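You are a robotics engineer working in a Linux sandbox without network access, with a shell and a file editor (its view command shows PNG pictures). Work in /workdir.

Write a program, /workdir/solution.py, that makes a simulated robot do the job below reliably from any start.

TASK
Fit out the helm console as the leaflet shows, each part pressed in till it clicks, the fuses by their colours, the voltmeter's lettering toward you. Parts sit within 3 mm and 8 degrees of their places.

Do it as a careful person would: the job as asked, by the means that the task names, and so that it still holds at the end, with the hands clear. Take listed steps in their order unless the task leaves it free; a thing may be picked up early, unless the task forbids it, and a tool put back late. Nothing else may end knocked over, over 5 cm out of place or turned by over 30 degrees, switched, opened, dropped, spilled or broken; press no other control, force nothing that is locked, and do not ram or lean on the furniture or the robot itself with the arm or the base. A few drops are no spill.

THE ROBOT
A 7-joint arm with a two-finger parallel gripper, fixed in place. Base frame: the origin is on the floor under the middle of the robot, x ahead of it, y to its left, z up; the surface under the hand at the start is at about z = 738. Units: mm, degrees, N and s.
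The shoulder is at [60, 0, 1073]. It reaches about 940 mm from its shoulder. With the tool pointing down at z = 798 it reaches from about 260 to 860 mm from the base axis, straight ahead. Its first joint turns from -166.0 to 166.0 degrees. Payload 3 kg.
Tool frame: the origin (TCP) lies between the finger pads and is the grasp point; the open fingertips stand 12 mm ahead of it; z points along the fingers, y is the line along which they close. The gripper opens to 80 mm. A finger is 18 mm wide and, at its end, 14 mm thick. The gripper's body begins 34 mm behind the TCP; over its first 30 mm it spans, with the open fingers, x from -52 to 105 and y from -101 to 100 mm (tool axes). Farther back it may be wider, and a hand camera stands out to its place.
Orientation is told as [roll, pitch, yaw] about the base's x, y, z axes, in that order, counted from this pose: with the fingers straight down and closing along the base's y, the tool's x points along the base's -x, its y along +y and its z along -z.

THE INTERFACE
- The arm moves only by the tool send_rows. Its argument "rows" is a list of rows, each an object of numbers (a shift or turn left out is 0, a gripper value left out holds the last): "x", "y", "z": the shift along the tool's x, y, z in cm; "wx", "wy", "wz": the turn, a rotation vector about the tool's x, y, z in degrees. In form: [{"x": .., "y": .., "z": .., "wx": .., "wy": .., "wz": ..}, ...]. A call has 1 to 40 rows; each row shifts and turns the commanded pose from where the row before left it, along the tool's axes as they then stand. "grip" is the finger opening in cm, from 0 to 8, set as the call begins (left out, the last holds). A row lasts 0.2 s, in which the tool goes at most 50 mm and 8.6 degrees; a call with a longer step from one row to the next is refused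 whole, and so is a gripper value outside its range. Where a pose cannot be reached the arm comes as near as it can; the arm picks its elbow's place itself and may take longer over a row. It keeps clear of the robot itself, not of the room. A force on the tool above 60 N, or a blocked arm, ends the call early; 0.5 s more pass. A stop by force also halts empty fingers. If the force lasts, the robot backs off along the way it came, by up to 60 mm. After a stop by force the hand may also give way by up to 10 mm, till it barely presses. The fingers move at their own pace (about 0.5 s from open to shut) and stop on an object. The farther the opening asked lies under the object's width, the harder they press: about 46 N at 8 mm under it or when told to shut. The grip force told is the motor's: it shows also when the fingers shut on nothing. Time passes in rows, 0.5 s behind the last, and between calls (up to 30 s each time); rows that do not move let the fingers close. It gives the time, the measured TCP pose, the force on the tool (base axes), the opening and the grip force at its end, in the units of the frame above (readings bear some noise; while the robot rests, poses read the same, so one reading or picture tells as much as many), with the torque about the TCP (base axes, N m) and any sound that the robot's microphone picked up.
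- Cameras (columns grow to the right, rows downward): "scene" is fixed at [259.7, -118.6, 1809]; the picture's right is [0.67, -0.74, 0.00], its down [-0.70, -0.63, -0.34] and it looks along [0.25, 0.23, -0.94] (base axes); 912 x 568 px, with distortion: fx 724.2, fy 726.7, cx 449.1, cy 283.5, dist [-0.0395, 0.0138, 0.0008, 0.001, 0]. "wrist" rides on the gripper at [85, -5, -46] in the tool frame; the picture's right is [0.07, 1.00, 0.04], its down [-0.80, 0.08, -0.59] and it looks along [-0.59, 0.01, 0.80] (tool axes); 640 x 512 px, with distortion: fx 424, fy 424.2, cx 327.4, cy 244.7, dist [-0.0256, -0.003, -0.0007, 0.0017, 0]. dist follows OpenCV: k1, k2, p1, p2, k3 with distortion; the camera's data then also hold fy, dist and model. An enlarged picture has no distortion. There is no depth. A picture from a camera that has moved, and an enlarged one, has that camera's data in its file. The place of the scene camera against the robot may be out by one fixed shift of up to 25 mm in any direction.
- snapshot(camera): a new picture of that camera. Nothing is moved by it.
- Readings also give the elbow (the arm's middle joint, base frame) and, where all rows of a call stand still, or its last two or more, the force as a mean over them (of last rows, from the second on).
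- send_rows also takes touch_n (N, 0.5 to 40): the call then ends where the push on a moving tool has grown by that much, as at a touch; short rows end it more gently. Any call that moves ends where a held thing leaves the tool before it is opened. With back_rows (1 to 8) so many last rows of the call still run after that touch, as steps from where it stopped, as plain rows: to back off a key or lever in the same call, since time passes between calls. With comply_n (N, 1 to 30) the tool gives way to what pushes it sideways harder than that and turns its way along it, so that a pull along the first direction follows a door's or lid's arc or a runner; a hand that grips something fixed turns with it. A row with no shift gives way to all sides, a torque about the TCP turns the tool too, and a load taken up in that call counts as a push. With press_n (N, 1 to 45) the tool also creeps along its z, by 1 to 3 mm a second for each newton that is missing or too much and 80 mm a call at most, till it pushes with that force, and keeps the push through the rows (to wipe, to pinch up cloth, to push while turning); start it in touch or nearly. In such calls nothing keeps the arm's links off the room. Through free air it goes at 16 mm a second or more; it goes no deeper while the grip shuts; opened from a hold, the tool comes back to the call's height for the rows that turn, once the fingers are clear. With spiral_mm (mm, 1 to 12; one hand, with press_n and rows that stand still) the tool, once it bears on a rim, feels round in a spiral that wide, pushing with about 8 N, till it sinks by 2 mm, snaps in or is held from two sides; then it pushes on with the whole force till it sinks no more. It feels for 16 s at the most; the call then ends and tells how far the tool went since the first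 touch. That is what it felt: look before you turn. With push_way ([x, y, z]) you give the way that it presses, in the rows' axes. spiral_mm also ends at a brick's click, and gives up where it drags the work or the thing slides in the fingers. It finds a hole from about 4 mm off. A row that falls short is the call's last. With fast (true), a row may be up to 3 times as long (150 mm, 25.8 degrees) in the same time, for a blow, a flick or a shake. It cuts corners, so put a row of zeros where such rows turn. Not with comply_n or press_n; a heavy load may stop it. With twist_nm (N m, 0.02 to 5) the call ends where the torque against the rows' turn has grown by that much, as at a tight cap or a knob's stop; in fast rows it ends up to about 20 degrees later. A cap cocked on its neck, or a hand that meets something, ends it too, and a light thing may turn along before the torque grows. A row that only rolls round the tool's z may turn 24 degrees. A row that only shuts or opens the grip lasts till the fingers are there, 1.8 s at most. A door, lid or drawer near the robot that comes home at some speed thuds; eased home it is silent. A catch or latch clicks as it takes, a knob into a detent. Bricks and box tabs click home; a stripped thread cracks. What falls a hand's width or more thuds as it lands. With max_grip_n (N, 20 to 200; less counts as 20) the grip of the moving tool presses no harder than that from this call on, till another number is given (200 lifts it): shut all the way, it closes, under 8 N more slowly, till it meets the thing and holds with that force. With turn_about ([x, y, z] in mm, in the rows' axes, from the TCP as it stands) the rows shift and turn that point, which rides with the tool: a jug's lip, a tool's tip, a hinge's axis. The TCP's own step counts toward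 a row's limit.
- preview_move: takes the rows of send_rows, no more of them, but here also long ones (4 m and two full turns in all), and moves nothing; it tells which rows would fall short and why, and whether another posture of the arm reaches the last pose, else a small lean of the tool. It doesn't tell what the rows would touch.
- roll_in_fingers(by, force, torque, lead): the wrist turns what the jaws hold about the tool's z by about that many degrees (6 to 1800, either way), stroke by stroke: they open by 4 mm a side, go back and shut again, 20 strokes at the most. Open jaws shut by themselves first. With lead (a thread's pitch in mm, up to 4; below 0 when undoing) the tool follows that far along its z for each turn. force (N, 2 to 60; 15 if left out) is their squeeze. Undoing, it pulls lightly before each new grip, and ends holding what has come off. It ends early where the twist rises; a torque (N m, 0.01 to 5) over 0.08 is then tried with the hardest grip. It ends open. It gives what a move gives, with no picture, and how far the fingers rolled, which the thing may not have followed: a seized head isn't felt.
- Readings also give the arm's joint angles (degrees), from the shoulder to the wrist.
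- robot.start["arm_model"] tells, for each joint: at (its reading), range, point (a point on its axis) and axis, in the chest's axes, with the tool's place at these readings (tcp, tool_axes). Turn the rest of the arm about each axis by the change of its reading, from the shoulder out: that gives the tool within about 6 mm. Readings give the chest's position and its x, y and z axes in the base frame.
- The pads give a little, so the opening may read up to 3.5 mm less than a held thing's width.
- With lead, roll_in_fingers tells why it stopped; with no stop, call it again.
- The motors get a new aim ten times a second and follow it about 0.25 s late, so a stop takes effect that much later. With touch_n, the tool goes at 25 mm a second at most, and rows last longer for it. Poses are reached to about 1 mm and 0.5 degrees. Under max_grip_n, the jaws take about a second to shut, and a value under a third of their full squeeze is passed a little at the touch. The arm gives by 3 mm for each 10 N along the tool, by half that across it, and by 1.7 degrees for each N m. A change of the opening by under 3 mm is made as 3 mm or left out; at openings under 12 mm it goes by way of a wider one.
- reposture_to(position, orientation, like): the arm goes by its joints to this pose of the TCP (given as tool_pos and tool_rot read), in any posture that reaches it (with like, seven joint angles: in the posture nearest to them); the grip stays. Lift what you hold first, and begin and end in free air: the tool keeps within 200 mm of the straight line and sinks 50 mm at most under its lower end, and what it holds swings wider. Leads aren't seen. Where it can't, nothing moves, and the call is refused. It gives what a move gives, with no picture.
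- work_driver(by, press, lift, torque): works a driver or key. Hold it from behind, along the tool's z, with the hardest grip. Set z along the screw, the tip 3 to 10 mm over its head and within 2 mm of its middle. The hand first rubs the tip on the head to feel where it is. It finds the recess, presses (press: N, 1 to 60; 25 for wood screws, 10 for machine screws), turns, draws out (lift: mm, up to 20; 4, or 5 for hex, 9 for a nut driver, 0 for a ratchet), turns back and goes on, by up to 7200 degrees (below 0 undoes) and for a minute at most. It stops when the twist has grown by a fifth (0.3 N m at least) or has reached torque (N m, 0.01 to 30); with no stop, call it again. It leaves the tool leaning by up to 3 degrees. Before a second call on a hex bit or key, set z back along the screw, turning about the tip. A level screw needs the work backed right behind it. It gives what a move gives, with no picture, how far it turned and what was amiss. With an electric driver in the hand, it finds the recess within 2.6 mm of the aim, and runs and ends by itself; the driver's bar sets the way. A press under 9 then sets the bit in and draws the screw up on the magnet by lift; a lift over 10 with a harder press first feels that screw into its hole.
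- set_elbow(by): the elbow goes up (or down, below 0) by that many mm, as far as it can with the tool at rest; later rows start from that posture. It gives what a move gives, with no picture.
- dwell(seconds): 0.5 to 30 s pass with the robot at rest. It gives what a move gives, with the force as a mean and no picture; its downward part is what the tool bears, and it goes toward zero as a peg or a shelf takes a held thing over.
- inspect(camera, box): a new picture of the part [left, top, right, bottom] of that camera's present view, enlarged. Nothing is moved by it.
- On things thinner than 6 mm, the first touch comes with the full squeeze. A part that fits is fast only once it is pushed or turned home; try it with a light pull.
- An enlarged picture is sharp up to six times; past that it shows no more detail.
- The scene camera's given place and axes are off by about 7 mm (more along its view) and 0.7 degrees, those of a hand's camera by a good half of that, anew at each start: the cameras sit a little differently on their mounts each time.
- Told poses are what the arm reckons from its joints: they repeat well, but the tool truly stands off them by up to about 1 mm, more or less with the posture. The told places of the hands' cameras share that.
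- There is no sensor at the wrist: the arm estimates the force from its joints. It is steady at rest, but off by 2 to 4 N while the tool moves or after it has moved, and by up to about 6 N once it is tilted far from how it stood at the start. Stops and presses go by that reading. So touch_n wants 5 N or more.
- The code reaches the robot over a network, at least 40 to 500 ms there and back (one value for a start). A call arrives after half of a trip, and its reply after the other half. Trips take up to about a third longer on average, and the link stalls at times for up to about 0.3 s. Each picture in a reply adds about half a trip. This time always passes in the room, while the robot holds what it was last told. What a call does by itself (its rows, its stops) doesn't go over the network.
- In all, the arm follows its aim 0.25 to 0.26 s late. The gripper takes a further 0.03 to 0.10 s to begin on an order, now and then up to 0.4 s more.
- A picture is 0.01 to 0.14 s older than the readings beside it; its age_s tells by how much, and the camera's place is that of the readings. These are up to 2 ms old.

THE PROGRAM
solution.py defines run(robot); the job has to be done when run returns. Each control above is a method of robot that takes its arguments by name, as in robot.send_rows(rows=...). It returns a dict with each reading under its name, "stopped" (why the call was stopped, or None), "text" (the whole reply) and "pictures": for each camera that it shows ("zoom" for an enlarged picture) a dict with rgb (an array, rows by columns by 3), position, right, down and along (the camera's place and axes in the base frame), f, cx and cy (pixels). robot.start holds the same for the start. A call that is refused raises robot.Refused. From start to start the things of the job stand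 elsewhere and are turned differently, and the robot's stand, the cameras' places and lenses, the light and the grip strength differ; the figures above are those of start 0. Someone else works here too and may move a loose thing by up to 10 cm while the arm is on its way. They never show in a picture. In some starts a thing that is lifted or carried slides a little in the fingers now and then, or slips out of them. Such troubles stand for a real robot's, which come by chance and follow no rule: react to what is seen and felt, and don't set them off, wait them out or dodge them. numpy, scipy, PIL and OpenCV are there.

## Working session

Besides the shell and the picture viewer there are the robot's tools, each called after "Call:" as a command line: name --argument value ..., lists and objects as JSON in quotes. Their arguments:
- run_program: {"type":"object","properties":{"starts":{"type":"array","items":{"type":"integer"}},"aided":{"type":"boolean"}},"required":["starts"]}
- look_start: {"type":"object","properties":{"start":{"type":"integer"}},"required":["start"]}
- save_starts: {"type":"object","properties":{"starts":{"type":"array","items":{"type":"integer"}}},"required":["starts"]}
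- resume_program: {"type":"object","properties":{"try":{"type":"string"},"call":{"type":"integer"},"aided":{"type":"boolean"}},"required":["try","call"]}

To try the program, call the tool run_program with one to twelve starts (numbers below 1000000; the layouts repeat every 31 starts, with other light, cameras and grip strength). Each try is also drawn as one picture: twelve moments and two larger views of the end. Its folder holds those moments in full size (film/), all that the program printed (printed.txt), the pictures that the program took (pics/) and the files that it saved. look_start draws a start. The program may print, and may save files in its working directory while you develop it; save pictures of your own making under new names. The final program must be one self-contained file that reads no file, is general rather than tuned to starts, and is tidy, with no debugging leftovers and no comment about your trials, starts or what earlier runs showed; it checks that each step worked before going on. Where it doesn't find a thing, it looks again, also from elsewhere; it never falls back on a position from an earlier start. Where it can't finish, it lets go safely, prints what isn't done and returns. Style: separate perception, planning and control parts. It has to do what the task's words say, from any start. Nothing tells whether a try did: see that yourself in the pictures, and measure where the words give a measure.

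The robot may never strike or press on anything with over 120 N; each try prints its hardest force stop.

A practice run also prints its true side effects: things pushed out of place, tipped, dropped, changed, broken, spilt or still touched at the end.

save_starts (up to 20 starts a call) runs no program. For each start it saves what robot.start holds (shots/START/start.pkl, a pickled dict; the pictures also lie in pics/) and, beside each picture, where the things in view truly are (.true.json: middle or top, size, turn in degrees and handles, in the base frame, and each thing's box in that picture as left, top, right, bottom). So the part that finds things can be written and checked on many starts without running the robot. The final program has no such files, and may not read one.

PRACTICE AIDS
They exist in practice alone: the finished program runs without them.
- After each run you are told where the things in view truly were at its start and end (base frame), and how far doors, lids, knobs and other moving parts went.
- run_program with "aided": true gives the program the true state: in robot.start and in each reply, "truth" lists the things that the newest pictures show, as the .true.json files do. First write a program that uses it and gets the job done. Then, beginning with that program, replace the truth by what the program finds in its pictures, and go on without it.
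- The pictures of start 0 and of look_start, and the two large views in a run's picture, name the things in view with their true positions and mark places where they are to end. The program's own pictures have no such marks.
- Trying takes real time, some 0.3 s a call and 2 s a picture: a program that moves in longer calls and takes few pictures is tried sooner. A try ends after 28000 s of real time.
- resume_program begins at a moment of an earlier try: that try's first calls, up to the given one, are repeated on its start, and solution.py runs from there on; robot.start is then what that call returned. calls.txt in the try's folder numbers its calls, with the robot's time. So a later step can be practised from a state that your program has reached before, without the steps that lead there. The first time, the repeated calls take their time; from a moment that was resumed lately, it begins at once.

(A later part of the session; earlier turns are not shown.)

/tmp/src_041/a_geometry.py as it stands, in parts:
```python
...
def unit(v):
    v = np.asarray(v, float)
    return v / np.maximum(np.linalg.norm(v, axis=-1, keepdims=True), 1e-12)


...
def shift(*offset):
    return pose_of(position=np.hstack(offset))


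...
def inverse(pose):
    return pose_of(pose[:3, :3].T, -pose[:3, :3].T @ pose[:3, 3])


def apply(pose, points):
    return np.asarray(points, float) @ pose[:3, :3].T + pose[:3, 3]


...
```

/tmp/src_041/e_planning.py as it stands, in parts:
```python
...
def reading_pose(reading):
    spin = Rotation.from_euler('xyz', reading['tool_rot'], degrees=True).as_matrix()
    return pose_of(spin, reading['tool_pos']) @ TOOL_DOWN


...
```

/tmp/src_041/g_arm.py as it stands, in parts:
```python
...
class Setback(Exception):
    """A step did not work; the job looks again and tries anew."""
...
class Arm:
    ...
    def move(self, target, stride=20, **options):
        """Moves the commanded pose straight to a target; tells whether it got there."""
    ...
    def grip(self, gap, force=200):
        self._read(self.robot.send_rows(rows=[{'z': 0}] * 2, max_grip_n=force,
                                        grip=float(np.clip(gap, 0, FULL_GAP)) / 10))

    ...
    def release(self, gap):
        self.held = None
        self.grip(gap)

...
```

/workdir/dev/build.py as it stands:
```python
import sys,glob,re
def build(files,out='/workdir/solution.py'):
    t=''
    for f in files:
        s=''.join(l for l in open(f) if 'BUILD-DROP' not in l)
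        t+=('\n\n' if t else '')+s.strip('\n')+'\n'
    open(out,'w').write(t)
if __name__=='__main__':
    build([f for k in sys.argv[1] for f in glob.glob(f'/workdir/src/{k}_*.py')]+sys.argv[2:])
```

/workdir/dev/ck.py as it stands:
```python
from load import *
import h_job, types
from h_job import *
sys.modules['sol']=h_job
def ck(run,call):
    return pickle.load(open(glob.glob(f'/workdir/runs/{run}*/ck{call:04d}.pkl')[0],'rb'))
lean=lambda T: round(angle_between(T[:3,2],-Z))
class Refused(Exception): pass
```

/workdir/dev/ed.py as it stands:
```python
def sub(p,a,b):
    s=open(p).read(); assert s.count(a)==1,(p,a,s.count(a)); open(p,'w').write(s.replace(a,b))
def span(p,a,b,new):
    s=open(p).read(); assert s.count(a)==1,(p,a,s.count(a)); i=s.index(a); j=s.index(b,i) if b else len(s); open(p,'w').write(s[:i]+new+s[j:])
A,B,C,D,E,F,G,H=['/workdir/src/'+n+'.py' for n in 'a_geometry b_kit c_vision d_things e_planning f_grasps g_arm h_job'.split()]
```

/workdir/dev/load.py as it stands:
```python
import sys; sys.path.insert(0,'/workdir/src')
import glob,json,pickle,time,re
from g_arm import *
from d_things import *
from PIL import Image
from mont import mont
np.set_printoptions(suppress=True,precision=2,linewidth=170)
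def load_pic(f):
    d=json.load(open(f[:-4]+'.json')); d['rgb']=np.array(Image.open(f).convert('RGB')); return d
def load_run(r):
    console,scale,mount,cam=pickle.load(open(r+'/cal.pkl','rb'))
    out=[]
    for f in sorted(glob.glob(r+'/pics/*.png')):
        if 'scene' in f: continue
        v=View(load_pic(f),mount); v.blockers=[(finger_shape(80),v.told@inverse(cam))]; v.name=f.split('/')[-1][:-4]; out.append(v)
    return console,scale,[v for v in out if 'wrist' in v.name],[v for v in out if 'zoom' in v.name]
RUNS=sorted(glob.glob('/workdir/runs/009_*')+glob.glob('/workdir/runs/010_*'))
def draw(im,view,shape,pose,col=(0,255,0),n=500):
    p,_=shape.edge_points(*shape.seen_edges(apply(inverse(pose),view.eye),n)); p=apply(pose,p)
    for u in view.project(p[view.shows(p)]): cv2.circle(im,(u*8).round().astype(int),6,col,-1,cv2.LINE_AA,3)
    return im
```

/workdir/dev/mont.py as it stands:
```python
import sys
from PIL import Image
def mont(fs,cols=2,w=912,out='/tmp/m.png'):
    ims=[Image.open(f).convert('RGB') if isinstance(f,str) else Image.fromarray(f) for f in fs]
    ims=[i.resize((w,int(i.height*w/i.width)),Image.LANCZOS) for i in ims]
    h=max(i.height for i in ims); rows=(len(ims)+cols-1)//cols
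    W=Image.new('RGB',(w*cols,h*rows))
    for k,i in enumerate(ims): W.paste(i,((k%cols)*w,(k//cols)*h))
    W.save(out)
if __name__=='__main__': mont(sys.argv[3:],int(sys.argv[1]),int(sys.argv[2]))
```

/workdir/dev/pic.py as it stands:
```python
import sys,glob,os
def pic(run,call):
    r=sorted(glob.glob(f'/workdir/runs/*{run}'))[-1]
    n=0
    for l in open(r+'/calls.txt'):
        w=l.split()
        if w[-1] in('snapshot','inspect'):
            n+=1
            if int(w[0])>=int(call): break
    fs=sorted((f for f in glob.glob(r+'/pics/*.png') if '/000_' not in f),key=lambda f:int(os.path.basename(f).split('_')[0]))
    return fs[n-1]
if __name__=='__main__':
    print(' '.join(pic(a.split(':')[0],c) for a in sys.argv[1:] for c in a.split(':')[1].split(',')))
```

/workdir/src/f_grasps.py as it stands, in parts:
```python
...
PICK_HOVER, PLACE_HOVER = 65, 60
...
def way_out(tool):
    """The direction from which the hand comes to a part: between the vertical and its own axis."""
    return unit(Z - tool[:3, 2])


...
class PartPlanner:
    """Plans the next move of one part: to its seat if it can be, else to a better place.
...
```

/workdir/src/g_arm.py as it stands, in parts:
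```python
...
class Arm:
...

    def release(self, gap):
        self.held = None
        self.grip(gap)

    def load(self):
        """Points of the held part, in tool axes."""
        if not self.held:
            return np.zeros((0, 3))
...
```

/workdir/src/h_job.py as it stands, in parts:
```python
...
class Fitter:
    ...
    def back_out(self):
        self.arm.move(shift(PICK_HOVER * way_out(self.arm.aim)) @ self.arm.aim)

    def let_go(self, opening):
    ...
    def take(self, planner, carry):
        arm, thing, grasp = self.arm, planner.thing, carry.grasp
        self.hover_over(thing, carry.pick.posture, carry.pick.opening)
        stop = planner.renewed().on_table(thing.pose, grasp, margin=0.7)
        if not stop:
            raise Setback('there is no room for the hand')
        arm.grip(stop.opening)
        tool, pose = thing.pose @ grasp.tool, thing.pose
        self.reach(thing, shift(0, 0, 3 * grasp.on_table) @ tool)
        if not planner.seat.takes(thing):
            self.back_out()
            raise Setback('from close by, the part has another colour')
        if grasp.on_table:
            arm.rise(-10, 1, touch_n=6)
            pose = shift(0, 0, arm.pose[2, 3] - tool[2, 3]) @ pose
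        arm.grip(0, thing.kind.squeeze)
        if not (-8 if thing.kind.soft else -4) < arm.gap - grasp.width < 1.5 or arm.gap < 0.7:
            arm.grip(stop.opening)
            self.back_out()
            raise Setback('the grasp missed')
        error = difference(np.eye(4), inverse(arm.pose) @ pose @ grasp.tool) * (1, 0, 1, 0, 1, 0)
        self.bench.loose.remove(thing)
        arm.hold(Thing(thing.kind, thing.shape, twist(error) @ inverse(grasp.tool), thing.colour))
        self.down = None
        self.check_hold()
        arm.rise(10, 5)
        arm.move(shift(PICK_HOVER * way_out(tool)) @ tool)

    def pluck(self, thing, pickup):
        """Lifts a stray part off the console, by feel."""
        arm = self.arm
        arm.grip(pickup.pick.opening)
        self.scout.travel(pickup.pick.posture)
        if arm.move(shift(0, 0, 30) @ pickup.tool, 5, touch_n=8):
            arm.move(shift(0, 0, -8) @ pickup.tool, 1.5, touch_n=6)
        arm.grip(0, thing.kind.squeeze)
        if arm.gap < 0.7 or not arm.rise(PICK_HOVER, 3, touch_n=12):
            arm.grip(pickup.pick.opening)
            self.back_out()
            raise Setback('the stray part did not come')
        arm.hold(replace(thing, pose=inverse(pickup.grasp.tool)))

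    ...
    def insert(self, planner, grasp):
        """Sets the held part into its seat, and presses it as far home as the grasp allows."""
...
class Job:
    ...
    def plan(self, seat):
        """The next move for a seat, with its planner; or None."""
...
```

```bash
cd /workdir; W=170 dev/lg 037_start201 196 208; grep -n "def way_out" -A8 src/*.py; grep -n "def finger_shape" -A22 src/*.py; sed -n 1,200p src/f_grasps.py
```

```text
[196] send [235.1 595.6 816.3] F [2.2 -0.2 5.8] gap 17.5 
[197] send [235.1 595.6 816.2] F [1.8 0.9 11.5] gap 17.5 
[198] send [235.1 595.5 816.1] F [2.9 1.3 16.] gap 17.5 
[199] send [235.2 595.5 815.3] F [2.5 2.7 19.6] gap 17.5 
[200] send [235.2 595.5 815.2] F [2.6 -0.3 26.3] gap 17.5 
[201] send [235.3 595.8 811.9] F [4.7 3.4 25.7] gap 17.5 {'heard': 'snap'}
[202] send [235.3 595.8 811.9] F [2.4 2.3 3.6] gap 17.5 
[202] TAP fuse [234.8 596.3 811.1] below rim 6.4
[203] send {'grip': 2.4} [233.9 596.2 810.3] F [2.2 3.9 0.8] gap 27.0 
[204] send [248.2 594.8 858.1] F [-0.8 -0.6 0.3] gap 23.2 @ 4: the held thing left the tool 
[205] send {'grip': 0.0} [248.3 595. 858.3] F [-0.9 -0.3 0.5] gap 0.0 
[205] END insert None
[205] BEGIN press
[205] HOME [224.7 596.3 820.6] red fuse press
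[206] send {'grip': 0.0} [248.3 595. 858.3] F [-1. -0.4 0.5] gap 0.0 
[207] repo [224.3 596.3 880.4] F [0.1 -0.7 -1.] gap 0.0 
[208] CONSOLE [0.8 0.4 0.]
src/f_grasps.py:58:def way_out(tool):
src/f_grasps.py-59-    """The direction from which the hand comes to a part: between the vertical and its own axis."""
src/f_grasps.py-60-    return unit(Z - tool[:3, 2])
src/f_grasps.py-61-
src/f_grasps.py-62-
src/f_grasps.py-63-def lean_of(tool):
src/f_grasps.py-64-    return angle_between(tool[:3, 2], -Z)
src/f_grasps.py-65-
src/f_grasps.py-66-
src/e_planning.py:39:def finger_shape(gap):
src/e_planning.py-40-    """The fingers as they hide things from the hand's camera."""
src/e_planning.py-41-    fingers = [np.vstack(ends) for ends in finger_ends(gap)]
src/e_planning.py-42-    return Shape([f + 1.2 * np.sign(f - f.mean(0)) for f in fingers])
src/e_planning.py-43-
src/e_planning.py-44-
src/e_planning.py-45-HAND_POINTS = np.vstack([
src/e_planning.py-46-    skin(rectangle(39, 196, -34), rectangle(63, 206, -92), 11),
src/e_planning.py-47-    skin(rectangle(21, 36, -44.5, (-41.5, 0)), rectangle(21, 36, -81, (-41.5, 0)), 9),
src/e_planning.py-48-    apply(shift(84.3, 0, -55.3) @ turn(Y, -34),
src/e_planning.py-49-          skin(rectangle(25, 25, 0), rectangle(25, 25, -25), 7))])
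src/e_planning.py-50-
src/e_planning.py-51-
src/e_planning.py-52-class Obstacles:
src/e_planning.py-53-    """Boxes above a table."""
src/e_planning.py-54-
src/e_planning.py-55-    def __init__(self, table_z, boxes):
src/e_planning.py-56-        self.table_z = table_z
src/e_planning.py-57-        self.backs = np.array([inverse(pose) for pose, _ in boxes]).reshape(-1, 4, 4)
src/e_planning.py-58-        self.halves = np.array([half for _, half in boxes]).reshape(-1, 3)
src/e_planning.py-59-
src/e_planning.py-60-    def _distances(self, points, which):
src/e_planning.py-61-        backs = self.backs[which]
from e_planning import *  # BUILD-DROP


# ======================================================================================
# Planning: grasps, and carrying a part to its seat or to a better place
# ======================================================================================

LEANS = (0, 10, 20, 28, 34, 40, 45, 49, 52, 55, 58)
PICK_HOVER, PLACE_HOVER = 65, 60
CLEARING = 250      # how far a neighbour is taken away from a part that it hems in


@dataclass(eq=False)
class Grasp:
    tool: np.ndarray        # the tool's pose in the part's frame
    width: float
    cost: float
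    on_table: bool          # the part is so thin that the fingertips have to feel for the table


@dataclass(eq=False)
class Stop:
    """One end of a carry: the part's pose there, and the posture from which the hand goes in."""
    pose: np.ndarray
    posture: np.ndarray
    opening: float
    cost: float
    proud: float = 0.0      # how far above that pose the hand has to let go


@dataclass(eq=False)
class Pickup:
    grasp: Grasp
    pick: Stop

    @property
    def tool(self):
        return self.pick.pose @ self.grasp.tool


@dataclass(eq=False)
class Carry(Pickup):
    place: Stop
    to_seat: bool
    cost: float             # of this carry and of all that is left to do with the part


@dataclass(eq=False)
class Drag:
    """Drawing a part over the table with the shut fingertips."""
    tool: np.ndarray
    posture: np.ndarray
    way: np.ndarray
    rakes: bool             # the fingertips stand behind the part, not on it
    cost: float = 30.0


def way_out(tool):
    """The direction from which the hand comes to a part: between the vertical and its own axis."""
    return unit(Z - tool[:3, 2])


def lean_of(tool):
    return angle_between(tool[:3, 2], -Z)


def lean_cost(lean):
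    return abs(lean) / 50 + (lean / 55) ** 2


def held_face(kind, axis, solid):
    """The points of what the fingers hold, its width, and how low and high they may reach."""
    shape = kind.shape
    if solid is None:
        foot = shape.points[shape.points[:, 2] < shape.low[2] + 0.1]
        return foot * (1, 1, 0) + shape.middle * Z, np.ptp(shape.points[:, 2]), -np.inf, np.inf
    face = shape.solids[solid]
    width, level = np.ptp(face[:, axis]), face[:, 2].mean()
    wider = [s[:, 2] for s in shape.solids if np.ptp(s[:, axis]) > width + 2]
    return (face, width, max((z.max() + 1 for z in wider if z.mean() < level), default=-np.inf),
            min((z.min() - 1 for z in wider if z.mean() > level), default=np.inf))


def grasps(kind, up, height, to_fit):
    """The ways to take a part whose origin lies at a height above its support, best first.

    up: the vertical in the part's frame; to_fit: whether its lower end has to stay free.
    """
    thin = np.ptp(kind.shape.points @ up) < 8
    spins = range(0, 180, 15) if not kind.spins and abs(up[2]) > 0.9 else [0]
    found = []
    for rank, (axis, solid) in enumerate(kind.holds):
        face, width, floor, ceiling = held_face(kind, axis, solid)
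        if abs(up[axis]) > 0.2 or (to_fit and solid is None):
            continue
        floor = max(floor, kind.finger_floor) if to_fit else floor
        middle, closing = (face.min(0) + face.max(0)) / 2, np.eye(3)[axis]
        pads = np.array([(x, 0, z) for x in (-9, 9) for z in (-12, FINGERTIP)])
        for side, lean in itertools.product((1, -1), {*LEANS, *np.negative(LEANS)}):
            along = apply(turn(closing, lean), unit(closing * up[axis] - up))
            axes = np.column_stack([np.cross(side * closing, along), side * closing, along])
            lowest = min(np.min(finger_points(round(width) + 8) @ axes.T @ up) - (0 if thin else 2),
                         np.min(HAND_POINTS @ axes.T @ up) - (1.1 if thin else 3.5))
            levels = pads @ axes[2]
            limits = [(up, -height - lowest), (Z, floor - levels.min()),
                      (-Z, levels.max() - ceiling)]
            for aside in (0, -6, 6) if abs(lean) <= 20 and not to_fit else (0,):
                place = middle - 3 * along + aside * axes[:, 0]
                for normal, least in limits * 3:
                    slide = normal - closing * normal[axis]
                    place = place + slide * max(0, least - normal @ place) / max(slide @ slide, 0.1)
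                outline = cv2.convexHull(((face - place) @ axes[:, ::2]).astype(np.float32))
                area = cv2.intersectConvexConvex(outline, PAD.astype(np.float32))[0]
                share = area / min(cv2.contourArea(outline), 200)
                if share > 0.17 and all(normal @ place > least - 0.1 for normal, least in limits):
                    cost = (lean_cost(lean) + 1.4 * max(0, np.log(0.8 / share)) + 0.1 * rank
                            + abs(aside) / 8 + (solid is None) * (2 if thin else 0.5))
                    found += [Grasp(turn(Z, spin) @ pose_of(axes, place), width, cost, thin)
                              for spin in spins]
    return sorted(found, key=lambda grasp: grasp.cost)


class PartPlanner:
    """Plans the next move of one part: to its seat if it can be, else to a better place.

    shunned: tool poses in which taking or fitting a part has failed.
    """

    REGRASP_COST = 1.5

    def __init__(self, model, bench, thing, seat, shunned=()):
        self.bench, self.thing, self.seat, self.kind = bench, thing, seat, thing.kind
        self.obstacles = Obstacles.of(bench, thing)
        self.motion = Motion(model, self.obstacles)
        self.shunned, self.seated = shunned, {}

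    def renewed(self):
        """The same planner, for the bench as it is known now."""
        return PartPlanner(self.motion.model, self.bench, self.thing, self.seat, self.shunned)

    def plan(self):
        """The cheapest carry, or a drag if the part can hardly be taken where it lies; or None."""
        direct = self.straight_to_seat()
        carry = self.to_better_place(direct.cost if direct else np.inf) or direct
        if carry and (carry.pick.cost < 6 or self._failures() % 3 == 2):
            return carry
        return self.drag() or carry

    def _failures(self):
        """How often something has failed at the part's present place."""
        return sum(np.linalg.norm(tool[:3, 3] - self.thing.middle) < self.kind.shape.radius + 25
                   for tool in self.shunned)

    def _distrust(self, tool):
        return 3 * sum(np.all(np.less(apart(tool, other), (15, 20))) for other in self.shunned)

    def _grasps(self, to_fit):
        pose, holder = self.thing.pose, self.thing.holder
        support = holder.points[:, 2].max() if holder else self.bench.table_z
        return grasps(self.kind, pose[2, :3], pose[2, 3] - support, to_fit)

    def on_table(self, pose, grasp, margin=2.0):
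        """The stop for taking the part from a pose on the table, or leaving it there; or None."""
        tool = pose @ grasp.tool
        hover = PICK_HOVER * way_out(tool)
        for spare, least in ((12, max(5, margin)), (7, margin)):
            gap = self.obstacles.swept_gap(tool, grasp.width + spare, hover, least)
            if gap >= least:
                found = self.motion.posture(tool, hover)
                return found and Stop(pose, found[0], grasp.width + spare,
                                      found[1] + max(0, 10 - gap) / 4 + self._distrust(tool))
        return None

    def at_seat(self, grasp):
        """The stop for fitting the part in a grasp, or None."""
        if grasp not in self.seated:
            place = self.bench.console @ shift(self.seat.place)
            stops = [self._seat_stop(place @ twin @ self._tipped(grasp), grasp)
                     for twin in self.kind.twins() if lean_of(grasp.tool) < 65]
            self.seated[grasp] = min(filter(None, stops), key=lambda stop: stop.cost, default=None)
        return self.seated[grasp]

    def _tipped(self, grasp):
        """A flat part goes into its slot a little tipped, which lifts the hand off the console."""
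        if not grasp.on_table:
            return np.eye(4)
        foot = shift(0, 0, -self.kind.entry)
        return foot @ turn(np.cross(Z, grasp.tool[:3, 2]), 6) @ inverse(foot)

    def _seat_stop(self, pose, grasp):
        kind, opening, graze = self.kind, grasp.width + 6, 1.8 * grasp.on_table
        for proud in np.linspace(0, min(0.6 * kind.entry, kind.entry - kind.lead - 1), 9):
            tool = shift(0, 0, proud) @ pose @ grasp.tool
            if all(self.obstacles.hand_gap(shift(0, 0, up) @ tool, opening, graze) > margin
                   for up, margin in ((0, 1), (12, 2))):
                found = self.motion.posture(tool, (PLACE_HOVER - proud) * Z)
                seen_end_on = grasp.on_table and lean_of(grasp.tool) > 48
                cost = (lean_cost(lean_of(tool)) + self._distrust(tool) + 4 * seen_end_on
                        + (0.5 if kind.stands else 3) * (proud > 0) + 2 * proud / kind.entry)
                return found and Stop(pose, found[0], opening, found[1] + cost, proud)
```

```bash
cd /workdir; cat > /tmp/exp.py <<'EOF'
def run(robot):
    robot.start.setdefault('pictures',{})
    if 'wrist' not in robot.start['pictures']:
        robot.start['pictures']=robot.snapshot(camera='wrist')['pictures']
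    def show(r): print(r['tool_pos'],r['tool_rot'],r['force'],r['finger_gap'],r['finger_force'],r['stopped'],r.get('heard'))
    show(robot.start)
    robot.inspect(camera='wrist',box=[220,250,420,410])
    T=reading_pose(robot.start)
    w=unit(Z-T[:3,2])@T[:3,:3]
    for k in range(8):
        show(robot.send_rows(rows=[dict(x=w[0]*0.1,y=w[1]*0.1,z=w[2]*0.1)]))
    robot.inspect(camera='wrist',box=[220,250,420,410])
EOF
python3 dev/build.py abcdefgh /tmp/exp.py
```

```text
(no output)
```

Call:
resume_program --try "042_start227" --call 196

```text
start 227: the program ran to its end; ended at 332 s after 11 calls; force stops 0; side effects: the hand isn't clear of hp fuse4; picture: runs/043_start227/film.png
truly, at the start (base frame, mm): lamp rocker middle [651.0, 318.0, 749.0], turned -96.0 degrees; lamp rocker middle [28.0, 668.0, 749.0], turned -131.0 degrees; lamp rocker middle [213.0, 463.0, 749.0], turned 126.0 degrees; horn rocker middle [138.0, 562.0, 749.0], turned 173.0 degrees; voltmeter middle [206.0, 780.0, 752.0], turned 139.0 degrees; power outlet barrel middle [257.0, 599.0, 757.0], turned 71.0 degrees; main switch grip middle [504.0, 251.0, 753.0], turned 84.0 degrees; cube relay middle [302.0, 697.0, 751.0], turned -70.0 degrees; cube relay middle [196.0, 720.0, 751.0], turned 113.0 degrees; terminal boot middle [329.0, 651.0, 747.0], turned -5.0 degrees; terminal boot middle [129.0, 655.0, 747.0], turned 172.0 degrees; blade fuse middle [742.0, 316.0, 740.0], turned 88.0 degrees; blade fuse middle [601.0, 341.0, 740.0], turned 118.0 degrees; blade fuse middle [485.0, 118.0, 740.0], turned -175.0 degrees; blade fuse middle [378.0, 209.0, 740.0], turned -64.0 degrees; blade fuse middle [558.0, 208.0, 740.0], turned -108.0 degrees
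truly, at the end (base frame, mm): lamp rocker middle [651.0, 318.0, 749.0], turned -96.0 degrees; lamp rocker middle [28.0, 668.0, 749.0], turned -131.0 degrees; lamp rocker middle [213.0, 463.0, 749.0], turned 126.0 degrees; horn rocker middle [138.0, 562.0, 749.0], turned 173.0 degrees; voltmeter middle [206.0, 780.0, 752.0], turned 139.0 degrees; power outlet barrel middle [257.0, 599.0, 757.0], turned 71.0 degrees; main switch grip middle [504.0, 251.0, 753.0], turned 84.0 degrees; cube relay middle [302.0, 697.0, 751.0], turned -70.0 degrees; cube relay middle [196.0, 720.0, 751.0], turned 113.0 degrees; terminal boot middle [329.0, 651.0, 747.0], turned -5.0 degrees; terminal boot middle [129.0, 655.0, 747.0], turned 172.0 degrees; blade fuse middle [742.0, 316.0, 740.0], turned 88.0 degrees; blade fuse middle [601.0, 341.0, 740.0], turned 118.0 degrees; blade fuse middle [485.0, 118.0, 740.0], turned -175.0 degrees; blade fuse middle [450.0, 493.0, 791.0], turned -43.0 degrees; fuse cover middle [750.0, 235.0, 751.0], turned 54.0 degrees
[439.8, 502.3, 803.4] [-0.3, -32.5, 137.7] [3.0, -0.8, -0.5] 27.4 21.8 None None
[439.8, 502.3, 803.4] [-0.3, -32.4, 137.7] [4.4, -1.6, 0.1] 27.4 22.2 None None
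[439.8, 502.3, 803.4] [-0.3, -32.5, 137.7] [3.7, -0.2, -2.3] 27.4 21.8 None None
[439.8, 502.3, 803.4] [-0.3, -32.5, 137.7] [3.5, -0.3, -5.8] 27.4 22.2 None None
[439.8, 502.3, 803.4] [-0.3, -32.5, 137.6] [3.0, -0.8, -10.7] 27.4 21.7 None None
[439.8, 502.3, 803.4] [-0.2, -32.5, 137.6] [3.8, -0.9, -13.9] 27.4 22.0 None None
[439.8, 502.3, 803.4] [-0.2, -32.5, 137.6] [2.6, -0.2, -16.8] 27.4 21.5 None None
[439.8, 502.3, 803.4] [-0.2, -32.5, 137.6] [2.4, -1.0, -20.4] 27.4 21.8 None None
[439.9, 502.3, 803.4] [-0.2, -32.5, 137.6] [2.5, -1.7, -24.4] 27.4 21.6 None None
```

```bash
cd /workdir/dev; python3 - <<'EOF'
from ed import *
sub(G,'''    def release(self, gap):
        self.held = None
        self.grip(gap)
''','''    def release(self, gap):
        """Opens the fingers; wider, if they have sprung open and shut again on something else."""
        self.held = None
        self.grip(gap)
        if gap and self.gap > gap + 1:
            self.grip(self.gap + 5)
''')
sub(H,'''        self.arm.move(shift(PICK_HOVER * way_out(self.arm.aim)) @ self.arm.aim)
''','''        self.arm.move(shift(PICK_HOVER * way_out(self.arm.aim)) @ self.arm.aim, 5)
''')
sub(H,'''            arm.grip(stop.opening)
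            self.back_out()
            raise Setback('the grasp missed')''','''            arm.release(stop.opening)
            self.back_out()
            raise Setback('the grasp missed')''')
sub(H,'''        arm.move(shift(PICK_HOVER * way_out(tool)) @ tool)
''','''        arm.move(shift(PICK_HOVER * way_out(tool)) @ tool, 5)
''')
sub(H,'''            arm.grip(pickup.pick.opening)
            self.back_out()''','''            arm.release(pickup.pick.opening)
            self.back_out()''')
sub(H,'''        arm.grip(stop.opening)
        self.back_out()
        if arm.clicks > clicks or''','''        arm.release(stop.opening)
        self.back_out()
        if arm.clicks > clicks or''')
EOF
cd /workdir; W=170 dev/lg 042_start235 425 482 | grep -v "SCAN\|repo"; sed -n 200,412p src/f_grasps.py
```

```text
[426] ADD white fuse card [253.5 23.5 -33.] 1.67 [-0. -0. 1.]
[429] ADD clear cover [169.1 147.8 -25.3] 1.54 [-0. -0. 1.]
[429] PLAN clear cover [169.1 147.8 -25.3] up [-0. -0. 1.] ('drag', 15, ([13.3, -58.5, 0.]), np.False_) 2.5 s
[429] BEGIN drag
[430] send {'grip': 0.0} [772.3 323.8 893.1] F [1.4 -1.9 0.8] gap 0.0 
[433] CONFIRM cover True [0.3 -0. 0. -0. -0. -0.]
[434] send {'touch_n': 8} [790.6 373.5 827.6] F [0.8 -1.3 -1.2] gap 0.0 
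[435] send {'touch_n': 7} [793.9 374.9 802.1] F [0.2 1. -0.3] gap 0.0 
[436] CONFIRM cover False [0. 0. 0. 0. 0. 0.]
[437] send [786.1 370.5 865.5] F [0.1 -0.7 -0.4] gap 0.0 
[437] SETBACK the part has moved
[439] ADD None None [304.1 235.1 -26.4] 0.0 [25.9 10.4 49.9]
[440] ADD None None [174.3 161.8 -16.3] 0.0 [47.1 148.2 90.]
[443] ADD None None [-574. -73.5 -16.2] 0.0 [93.4 22.9 90.]
[458] ADD black relay [-321.3 -31.8 -25.3] 1.52 [1. 0. -0.]
[461] ADD None None [-489.6 -0.1 -16.2] 0.0 [61.4 40.2 90.]
[464] ADD None None [-574.3 -72.5 -16.2] 0.0 [93.9 21.8 90.]
[465] ADD None None [-641.4 -51.1 -16.2] 0.0 [97. 30.4 90.]
[469] ADD white fuse card [253.4 23.4 -33.] 1.64 [-0. -0. 1.]
[472] ADD clear cover [169.5 147.9 -25.3] 1.5 [-0. -0. 1.]
[472] PLAN clear cover [169.5 147.9 -25.3] up [-0. -0. 1.] ('drag', 30, ([13.3, -58.5, 0.]), np.True_) 4.6 s
[472] BEGIN drag
[473] send {'grip': 0.0} [778.5 318.8 892.4] F [0.2 -0.2 -0.4] gap 0.0 
[475] ADD None None [167. 123.7 -16.3] 0.0 [15.5 83.5 90.]
[476] CONFIRM cover True [-0.1 -0. 0. -0. 0. 0.4]
[477] send {'touch_n': 8} [777.6 408.1 805.4] F [0. -1.3 -0.5] gap 0.0 
[478] send {'touch_n': 7} [780.8 412.8 780.5] F [-0.4 -1.5 -0.7] gap 0.0 
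[479] CONFIRM cover True [-15.1 9.8 -0. 0. -0. 0.]
[480] send [771.5 399. 843.1] F [1.2 -1.4 -2.4] gap 0.0 
[480] SETBACK the part has moved
                return found and Stop(pose, found[0], opening, found[1] + cost, proud)
        return None

    def to_press(self, joints, pinch):
        """The stop, with the tool's pose, for pressing the part home in its seat; or None."""
        (_, half_width, height), stops = self.kind.shape.high, []
        opening, level = (2 * half_width + 22, 0.35 * height) if pinch else (0, height)
        for yaw in range(0, 360, 180 if pinch else 90):
            tool = self.thing.pose @ shift(0, 0, level + FINGERTIP) @ turn(Z, yaw) @ TOOL_DOWN
            if self.obstacles.hand_gap(tool, opening) > 2 and (
                    found := self.motion.posture(tool, PLACE_HOVER * Z)):
                cost = found[1] + np.abs(found[0] - joints).max() / 200
                stops.append(Stop(tool, found[0], opening, cost))
        return min(stops, key=lambda stop: stop.cost, default=None)

    def straight_to_seat(self):
        best, limit = None, np.inf
        for grasp in self._grasps(to_fit=True):
            pick = grasp.cost < limit and self.on_table(self.thing.pose, grasp)
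            place = pick and grasp.cost + pick.cost < limit and self.at_seat(grasp)
            if place and grasp.cost + pick.cost + place.cost < limit:
                best = Carry(grasp, pick, place, True, grasp.cost + pick.cost + place.cost)
                limit = best.cost - 0.25
        return best

    def _layings(self, grasp, lyings):
        """The ways to lay the part on an open table from a grasp: (cost, pose, ways on)."""
        for (rest, ways_on), twin in itertools.product(lyings, (0, 180)[:self.kind.spins or 2]):
            pose = rest @ turn(Z, twin)
            tool = pose @ grasp.tool
            if abs(tool[2, 1]) < 0.2 and Obstacles(0, []).hand_gap(tool, grasp.width + 8) > 0:
                cost = grasp.cost + lean_cost(lean_of(tool)) + self.REGRASP_COST + ways_on[0][0]
                yield cost, pose, ways_on

    def _lyings(self):
        """The ways in which the part may be left lying, each with its cheapest ways on from
        there: (cost, grasp) to fit it, or to turn it more nearly upright."""
        lyings = []
        for rest in sorted(self.kind.rests[not self.kind.stands:], key=lambda r: -r[2, 2]):
            fitting = filter(self.at_seat, grasps(self.kind, rest[2, :3], rest[2, 3], True))
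            ways_on = [(g.cost + self.at_seat(g).cost, g) for g in itertools.islice(fitting, 8)]
            better = [lying for lying in lyings if lying[0][2, 2] > rest[2, 2] + 0.3]
            if better:
                ways_on += [(cost, g) for g in grasps(self.kind, rest[2, :3], rest[2, 3], False)
                            for cost, _, _ in self._layings(g, better)]
            if ways_on:
                lyings.append((rest, sorted(ways_on, key=lambda way: way[0])[:6]))
        return lyings

    def _free_spots(self, away_from):
        """Places on the table with room around them and within easy reach: (cost, point)."""
        bench, spots, chosen = self.bench, [], []
        ends = np.array([self.thing.middle, apply(bench.console, self.seat.place)])
        for x, y in itertools.product(*(np.arange(low + 80, high - 80, 25)
                                        for low, high in zip(bench.room.low, bench.room.high))):
            spot = apply(bench.table, (x, y, 0))
            space = self.obstacles.gap(spot[None] + 2 * Z, cap=200) - self.kind.shape.radius
            reach = np.linalg.norm((spot - self.motion.model.shoulder)[:2])
            if (space > 15 and 330 < reach < 700
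                    and all(np.linalg.norm(spot - point) > CLEARING for point in away_from)):
                detour = np.linalg.norm(ends - spot, axis=1).sum() - np.linalg.norm(np.diff(ends.T))
                cost = detour / 500 + max(0, 1 - space / 80) + ((reach - 500) / 300) ** 2
                spots.append((cost, spot))
        for cost, spot in sorted(spots, key=lambda s: s[0]):
            if all(np.linalg.norm(spot - other) > 60 for _, other in chosen):
                chosen.append((cost, spot))
        return chosen

    def to_better_place(self, limit=np.inf, away_from=()):
        """A carry that leaves the part where, and lying how, it is easier to fit; or None if
        none stays under a cost."""
        lyings, options = self._lyings() if limit > self.REGRASP_COST + 1 else [], []
        for grasp in self._grasps(to_fit=False):
            layings = [laying for laying in self._layings(grasp, lyings) if laying[0] < limit]
            if layings and (pick := self.on_table(self.thing.pose, grasp)):
                options += [(pick.cost + cost, grasp, pick, *laying) for cost, *laying in layings]
        options.sort(key=lambda option: option[0])
        spots = self._free_spots(away_from) if options else []
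        trials = sorted(((option[0] + spot[0] + 0.2 * rank, option, spot)
                         for rank, option in enumerate(options) for spot in spots),
                        key=lambda trial: trial[0])
        best = None
        for count, (_, option, (spot_cost, spot)) in enumerate(trials[:200]):
            option_cost, grasp, pick, lying, ways_on = option
            for yaw in range(0, 360, 20):
                pose, cost = shift(spot) @ turn(Z, yaw) @ lying, option_cost + spot_cost
                place = cost + 0.05 * count < limit and self.on_table(pose, grasp, margin=4)
                if place and cost + place.cost < limit:
                    onward = [toll + stop.cost for toll, next_grasp in ways_on
                              if (stop := self.on_table(pose, next_grasp, margin=4))]
                    cost += place.cost + min(onward, default=np.inf) - ways_on[0][0]
                    if cost < limit:
                        best, limit = Carry(grasp, pick, place, False, cost), cost - 0.2
        return best

    def put_aside(self, grasp):
        """The stop for leaving the part on a free spot, tilted as it was found; or None."""
        lying = shift(-self.thing.middle[:2], -self.thing.points[:, 2].min()) @ self.thing.pose
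        stops = (self.on_table(shift(spot) @ turn(Z, yaw) @ lying, grasp, margin=4)
                 for _, spot in self._free_spots(()) for yaw in range(0, 360, 20))
        return min(itertools.islice(filter(None, stops), 20), key=lambda s: s.cost, default=None)

    def off_console(self):
        """A pickup from straight above, for a stray part of which only a box is known; or None."""
        pickups, thickness = [], self.thing.shape.high[2]
        heights = (2, 5, 9, 16, 24, 32)
        for yaw, height, spare in itertools.product(range(0, 360, 15), heights, (0, 12)):
            tool = shift(0, 0, height + FINGERTIP) @ turn(Z, yaw) @ TOOL_DOWN
            width, skew = np.ptp(self.thing.shape.points @ tool[:3, 1]), abs((yaw + 45) % 90 - 45)
            snags = [self.obstacles.hand_gap(self.thing.pose @ tool, gap - 3) < 0
                     for gap in (width, thickness)]
            cost = height / 3 + skew / 15 + width / 30 - spare / 6 + snags[1] * thickness / 4
            grasp = Grasp(tool, width + spare, cost, True)
            if (grasp.width + 12 < FULL_GAP and not snags[0]
                    and (pick := self.on_table(self.thing.pose, grasp, margin=0.5))):
                pickups.append(Pickup(grasp, pick))
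        return min(pickups, key=lambda p: p.grasp.cost + p.pick.cost, default=None)

    def _behind(self, tool, bearing):
        """A tool pose on top of the part, lowered behind it for raking it towards a bearing."""
        thing = self.thing
        part = Obstacles(0, [box_around(solid, thing.pose) for solid in thing.shape.solids])
        depth = min(np.ptp(thing.points[:, 2]) - 2, 300 / max(lean_of(tool), 10))
        tool, step = shift(0, 0, -depth) @ tool, shift(apply(turn(Z, bearing), -2 * X))
        while part.swept_gap(tool, 0, PICK_HOVER * way_out(tool), 4) < 4:
            tool = step @ tool
        return tool

    def _touches(self, bearing):
        """Tool poses for raking the part towards a bearing or, if that is None, with the shut
        fingertips on top of it: (cost, pose, hover posture), best first."""
        points, touches = self.thing.points, []
        top = points[points[:, 2] > points[:, 2].max() - 1.5]
        top = np.append((top.min(0) + top.max(0))[:2] / 2, top[:, 2].max())
        leans, asides = (0, 15, -15, 30, -30, 45, -45), (0, 5, -5)
        if bearing is not None:
            top[:2], asides = self.thing.middle[:2], (0,)
        manners = itertools.product(leans, leans[:5], asides)
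        for effort, pitch, roll, aside in sorted(
                (lean_cost(np.hypot(p, 1.5 * r)) + abs(a) / 8, p, r, a) for p, r, a in manners):
            if sum(touch[0] < effort + 1.5 for touch in touches) > 8:
                break
            for yaw in range(0, 360, 15):
                tool = self.bench.table @ turn(Z, yaw) @ turn(Y, pitch) @ turn(X, roll) @ TOOL_DOWN
                tips = apply(tool, rectangle(18, 28, FINGERTIP, (aside, 0)))
                tool = shift(top - tips[tips[:, 2] < tips[:, 2].min() + 1].mean(0)) @ tool
                tool = tool if bearing is None else self._behind(tool, bearing)
                hover = PICK_HOVER * way_out(tool)
                gap = self.obstacles.swept_gap(tool, 0, hover, 2)
                if gap >= 2 and (found := self.motion.posture(tool, hover)):
                    cost = effort + found[1] + max(0, 10 - gap) / 4 + self._distrust(tool)
                    touches.append((cost, tool, found[0]))
        return sorted(touches, key=lambda touch: touch[0])

    def _slides(self, length, spacing):
        """The clear shifts of the part over the table that have some length, roomiest first."""
        points = apply(self.thing.pose, box_skin(self.kind.shape, 6))
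        needed = min(self.obstacles.gap(points) - 0.3, 3)
        ways = [(self.bench.table @ turn(Z, yaw))[:3, 0] for yaw in range(0, 360, spacing)]
        ways = [way for way in ways if self.bench.room.holds(points + length * way, 15).all()]
        ways = [length * way for way in ways
                if all(self.obstacles.gap(points + k * way) > needed for k in range(length, 0, -5))]
        return sorted(ways, key=lambda way: -self.obstacles.gap(points + way, cap=200))

    def _drag(self, rakes):
        touches_for, options = functools.cache(self._touches), self._grasps(to_fit=False)[:60]
        if not rakes and not touches_for(None):
            return None
        best, limit, least_effort = None, np.inf, 0
        for length in (30, 60, 100, 160, 240):
            for way in self._slides(length, 30 if rakes else 10):
                pose, taking = shift(way) @ self.thing.pose, np.inf
                for grasp in options:
                    if grasp.cost + 0.3 < min(taking, limit - length / 60 - least_effort):
                        stop = self.on_table(pose, grasp, margin=8)
                        taking = min(taking, grasp.cost + stop.cost) if stop else taking
                cost, bearing = length / 60 + taking, round(heading(way)) if rakes else None
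                touches = touches_for(bearing) if cost + least_effort < limit else []
                for effort, tool, posture in touches:
                    if (cost + effort < limit and self.obstacles.swept_gap(tool, 0, way, 2) >= 2
                            and self.motion.follow(posture, shift(way) @ tool) is not None):
                        best, limit = Drag(tool, posture, way, rakes), cost + effort - 0.3
                        least_effort = touches[0][0]
        return best

    def drag(self):
        """A drag that brings the part to where it can be taken, or None. With each failure at
        the part, the other manner of dragging comes first."""
        if self.thing.holder:
            return None
        rakes = self._failures() % 2 == 1
        return self._drag(rakes) or self._drag(not rakes)


def next_move(model, bench, seat, shunned):
    """The next move towards filling a seat, with its planner; or None.

    If no part for the seat can be moved, a part of the kit that lies near it is cleared away.
    """
    parts = bench.parts_for(seat)
    planners = [PartPlanner(model, bench, part, seat, shunned) for part in parts]
    moves = [(move, planner) for planner in planners if (move := planner.plan())]
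    if moves:
        return min(moves, key=lambda pair: pair[0].cost)
    pairs = [(np.linalg.norm(part.middle - other.middle), part, other)
             for part, other in itertools.product(parts, bench.loose) if other not in parts]
    for distance, part, other in sorted(pairs, key=lambda pair: pair[0]):
        its_seat = next((s for s in bench.seats if s.takes(other) and not s.part), None)
        if its_seat and distance < CLEARING - 20:
            planner = PartPlanner(model, bench, other, its_seat, shunned)
            if move := planner.to_better_place(away_from=[part.middle]) or planner.drag():
                return move, planner
    return None
```

```bash
cd /workdir; python3 dev/mont.py 3 520 $(python3 dev/pic.py 042_start235:429,433,436,476,479,518)
```

```text
(no output)
```

View /tmp/m.png

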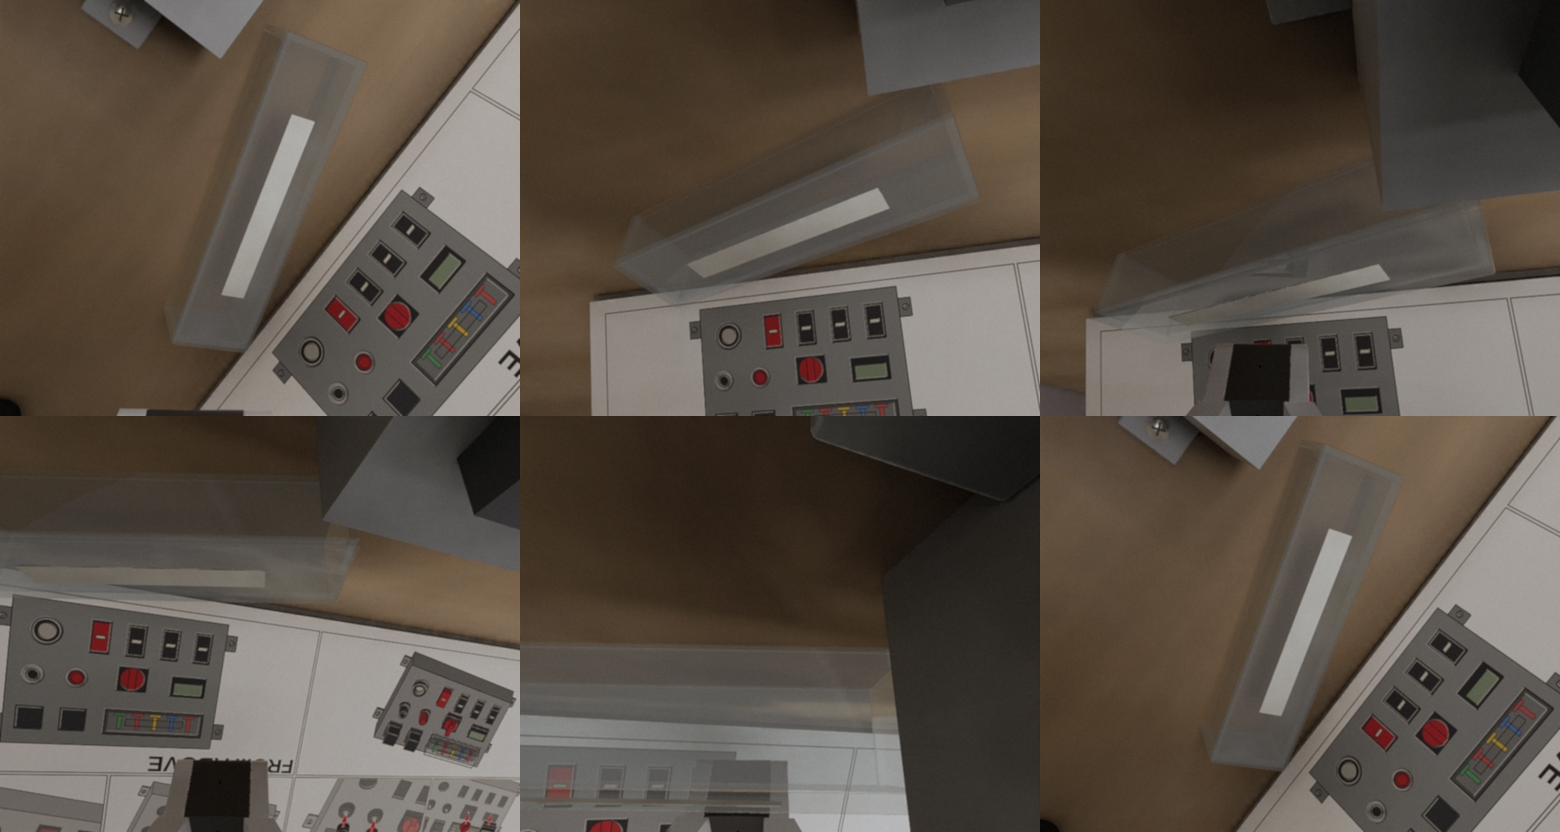

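```bash
cd /workdir; ls runs/042_start235/ck*; grep -h -B1 "SETBACK the part has moved" runs/0[34]*/log.txt | grep CONFIRM | cut -c1-100; cat > /tmp/t3.py <<'EOF'
import sys; sys.path.insert(0,'/workdir/dev')
from ck import *
job,=ck('042_start235',538)
b=job.bench
cover=[t for t in b.loose if t.colour=='clear'][0]
for t in b.loose:
    if np.linalg.norm(t.middle-cover.middle)<200: print(t.kind and t.kind.name, apply(inverse(b.console),t.middle), t.shape.high-t.shape.low,t.score,t.sight)
seat=[s for s in b.seats if s.colour=='clear'][0]
print(PartPlanner(job.arm.model,b,cover,seat,job.shunned).plan())
b.loose=[t for t in b.loose if t.kind or np.linalg.norm(t.middle-cover.middle)>80]
print(PartPlanner(job.arm.model,b,cover,seat,job.shunned).plan())
EOF
python3 /tmp/t3.py
```

```text
runs/042_start235/ck0026.pkl
runs/042_start235/ck0092.pkl
runs/042_start235/ck0150.pkl
runs/042_start235/ck0155.pkl
runs/042_start235/ck0179.pkl
runs/042_start235/ck0226.pkl
runs/042_start235/ck0275.pkl
runs/042_start235/ck0296.pkl
runs/042_start235/ck0343.pkl
runs/042_start235/ck0364.pkl
runs/042_start235/ck0409.pkl
runs/042_start235/ck0437.pkl
runs/042_start235/ck0480.pkl
runs/042_start235/ck0538.pkl
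None [304.08 235.06 -26.4 ] [25.95 10.44 24.95] 0.0 0.0
None [166.99 123.69 -16.33] [15.47 83.53 45.  ] 0.0 0.0
fuse card [253.58  23.54 -33.01] [155.17  42.67  11.64] 1.6340721225065218 1.4932237395610395
cover [169.18 148.14 -25.31] [130.54  33.56  27.06] 1.515035503539898 1.0000608406321085
None
Drag(tool=array([[  0.85,   0.47,   0.23, 793.86],
       [  0.45,  -0.88,   0.12, 375.14],
       [  0.26,   0.  ,  -0.97, 790.04],
       [  0.  ,   0.  ,   0.  ,   1.  ]]), posture=array([  27.2 ,   57.45,   -0.27,   65.82,    0.61,   41.74, -181.1 ]), way=array([ 13.3 , -58.51,   0.  ]), rakes=np.False_, cost=30.0)
```

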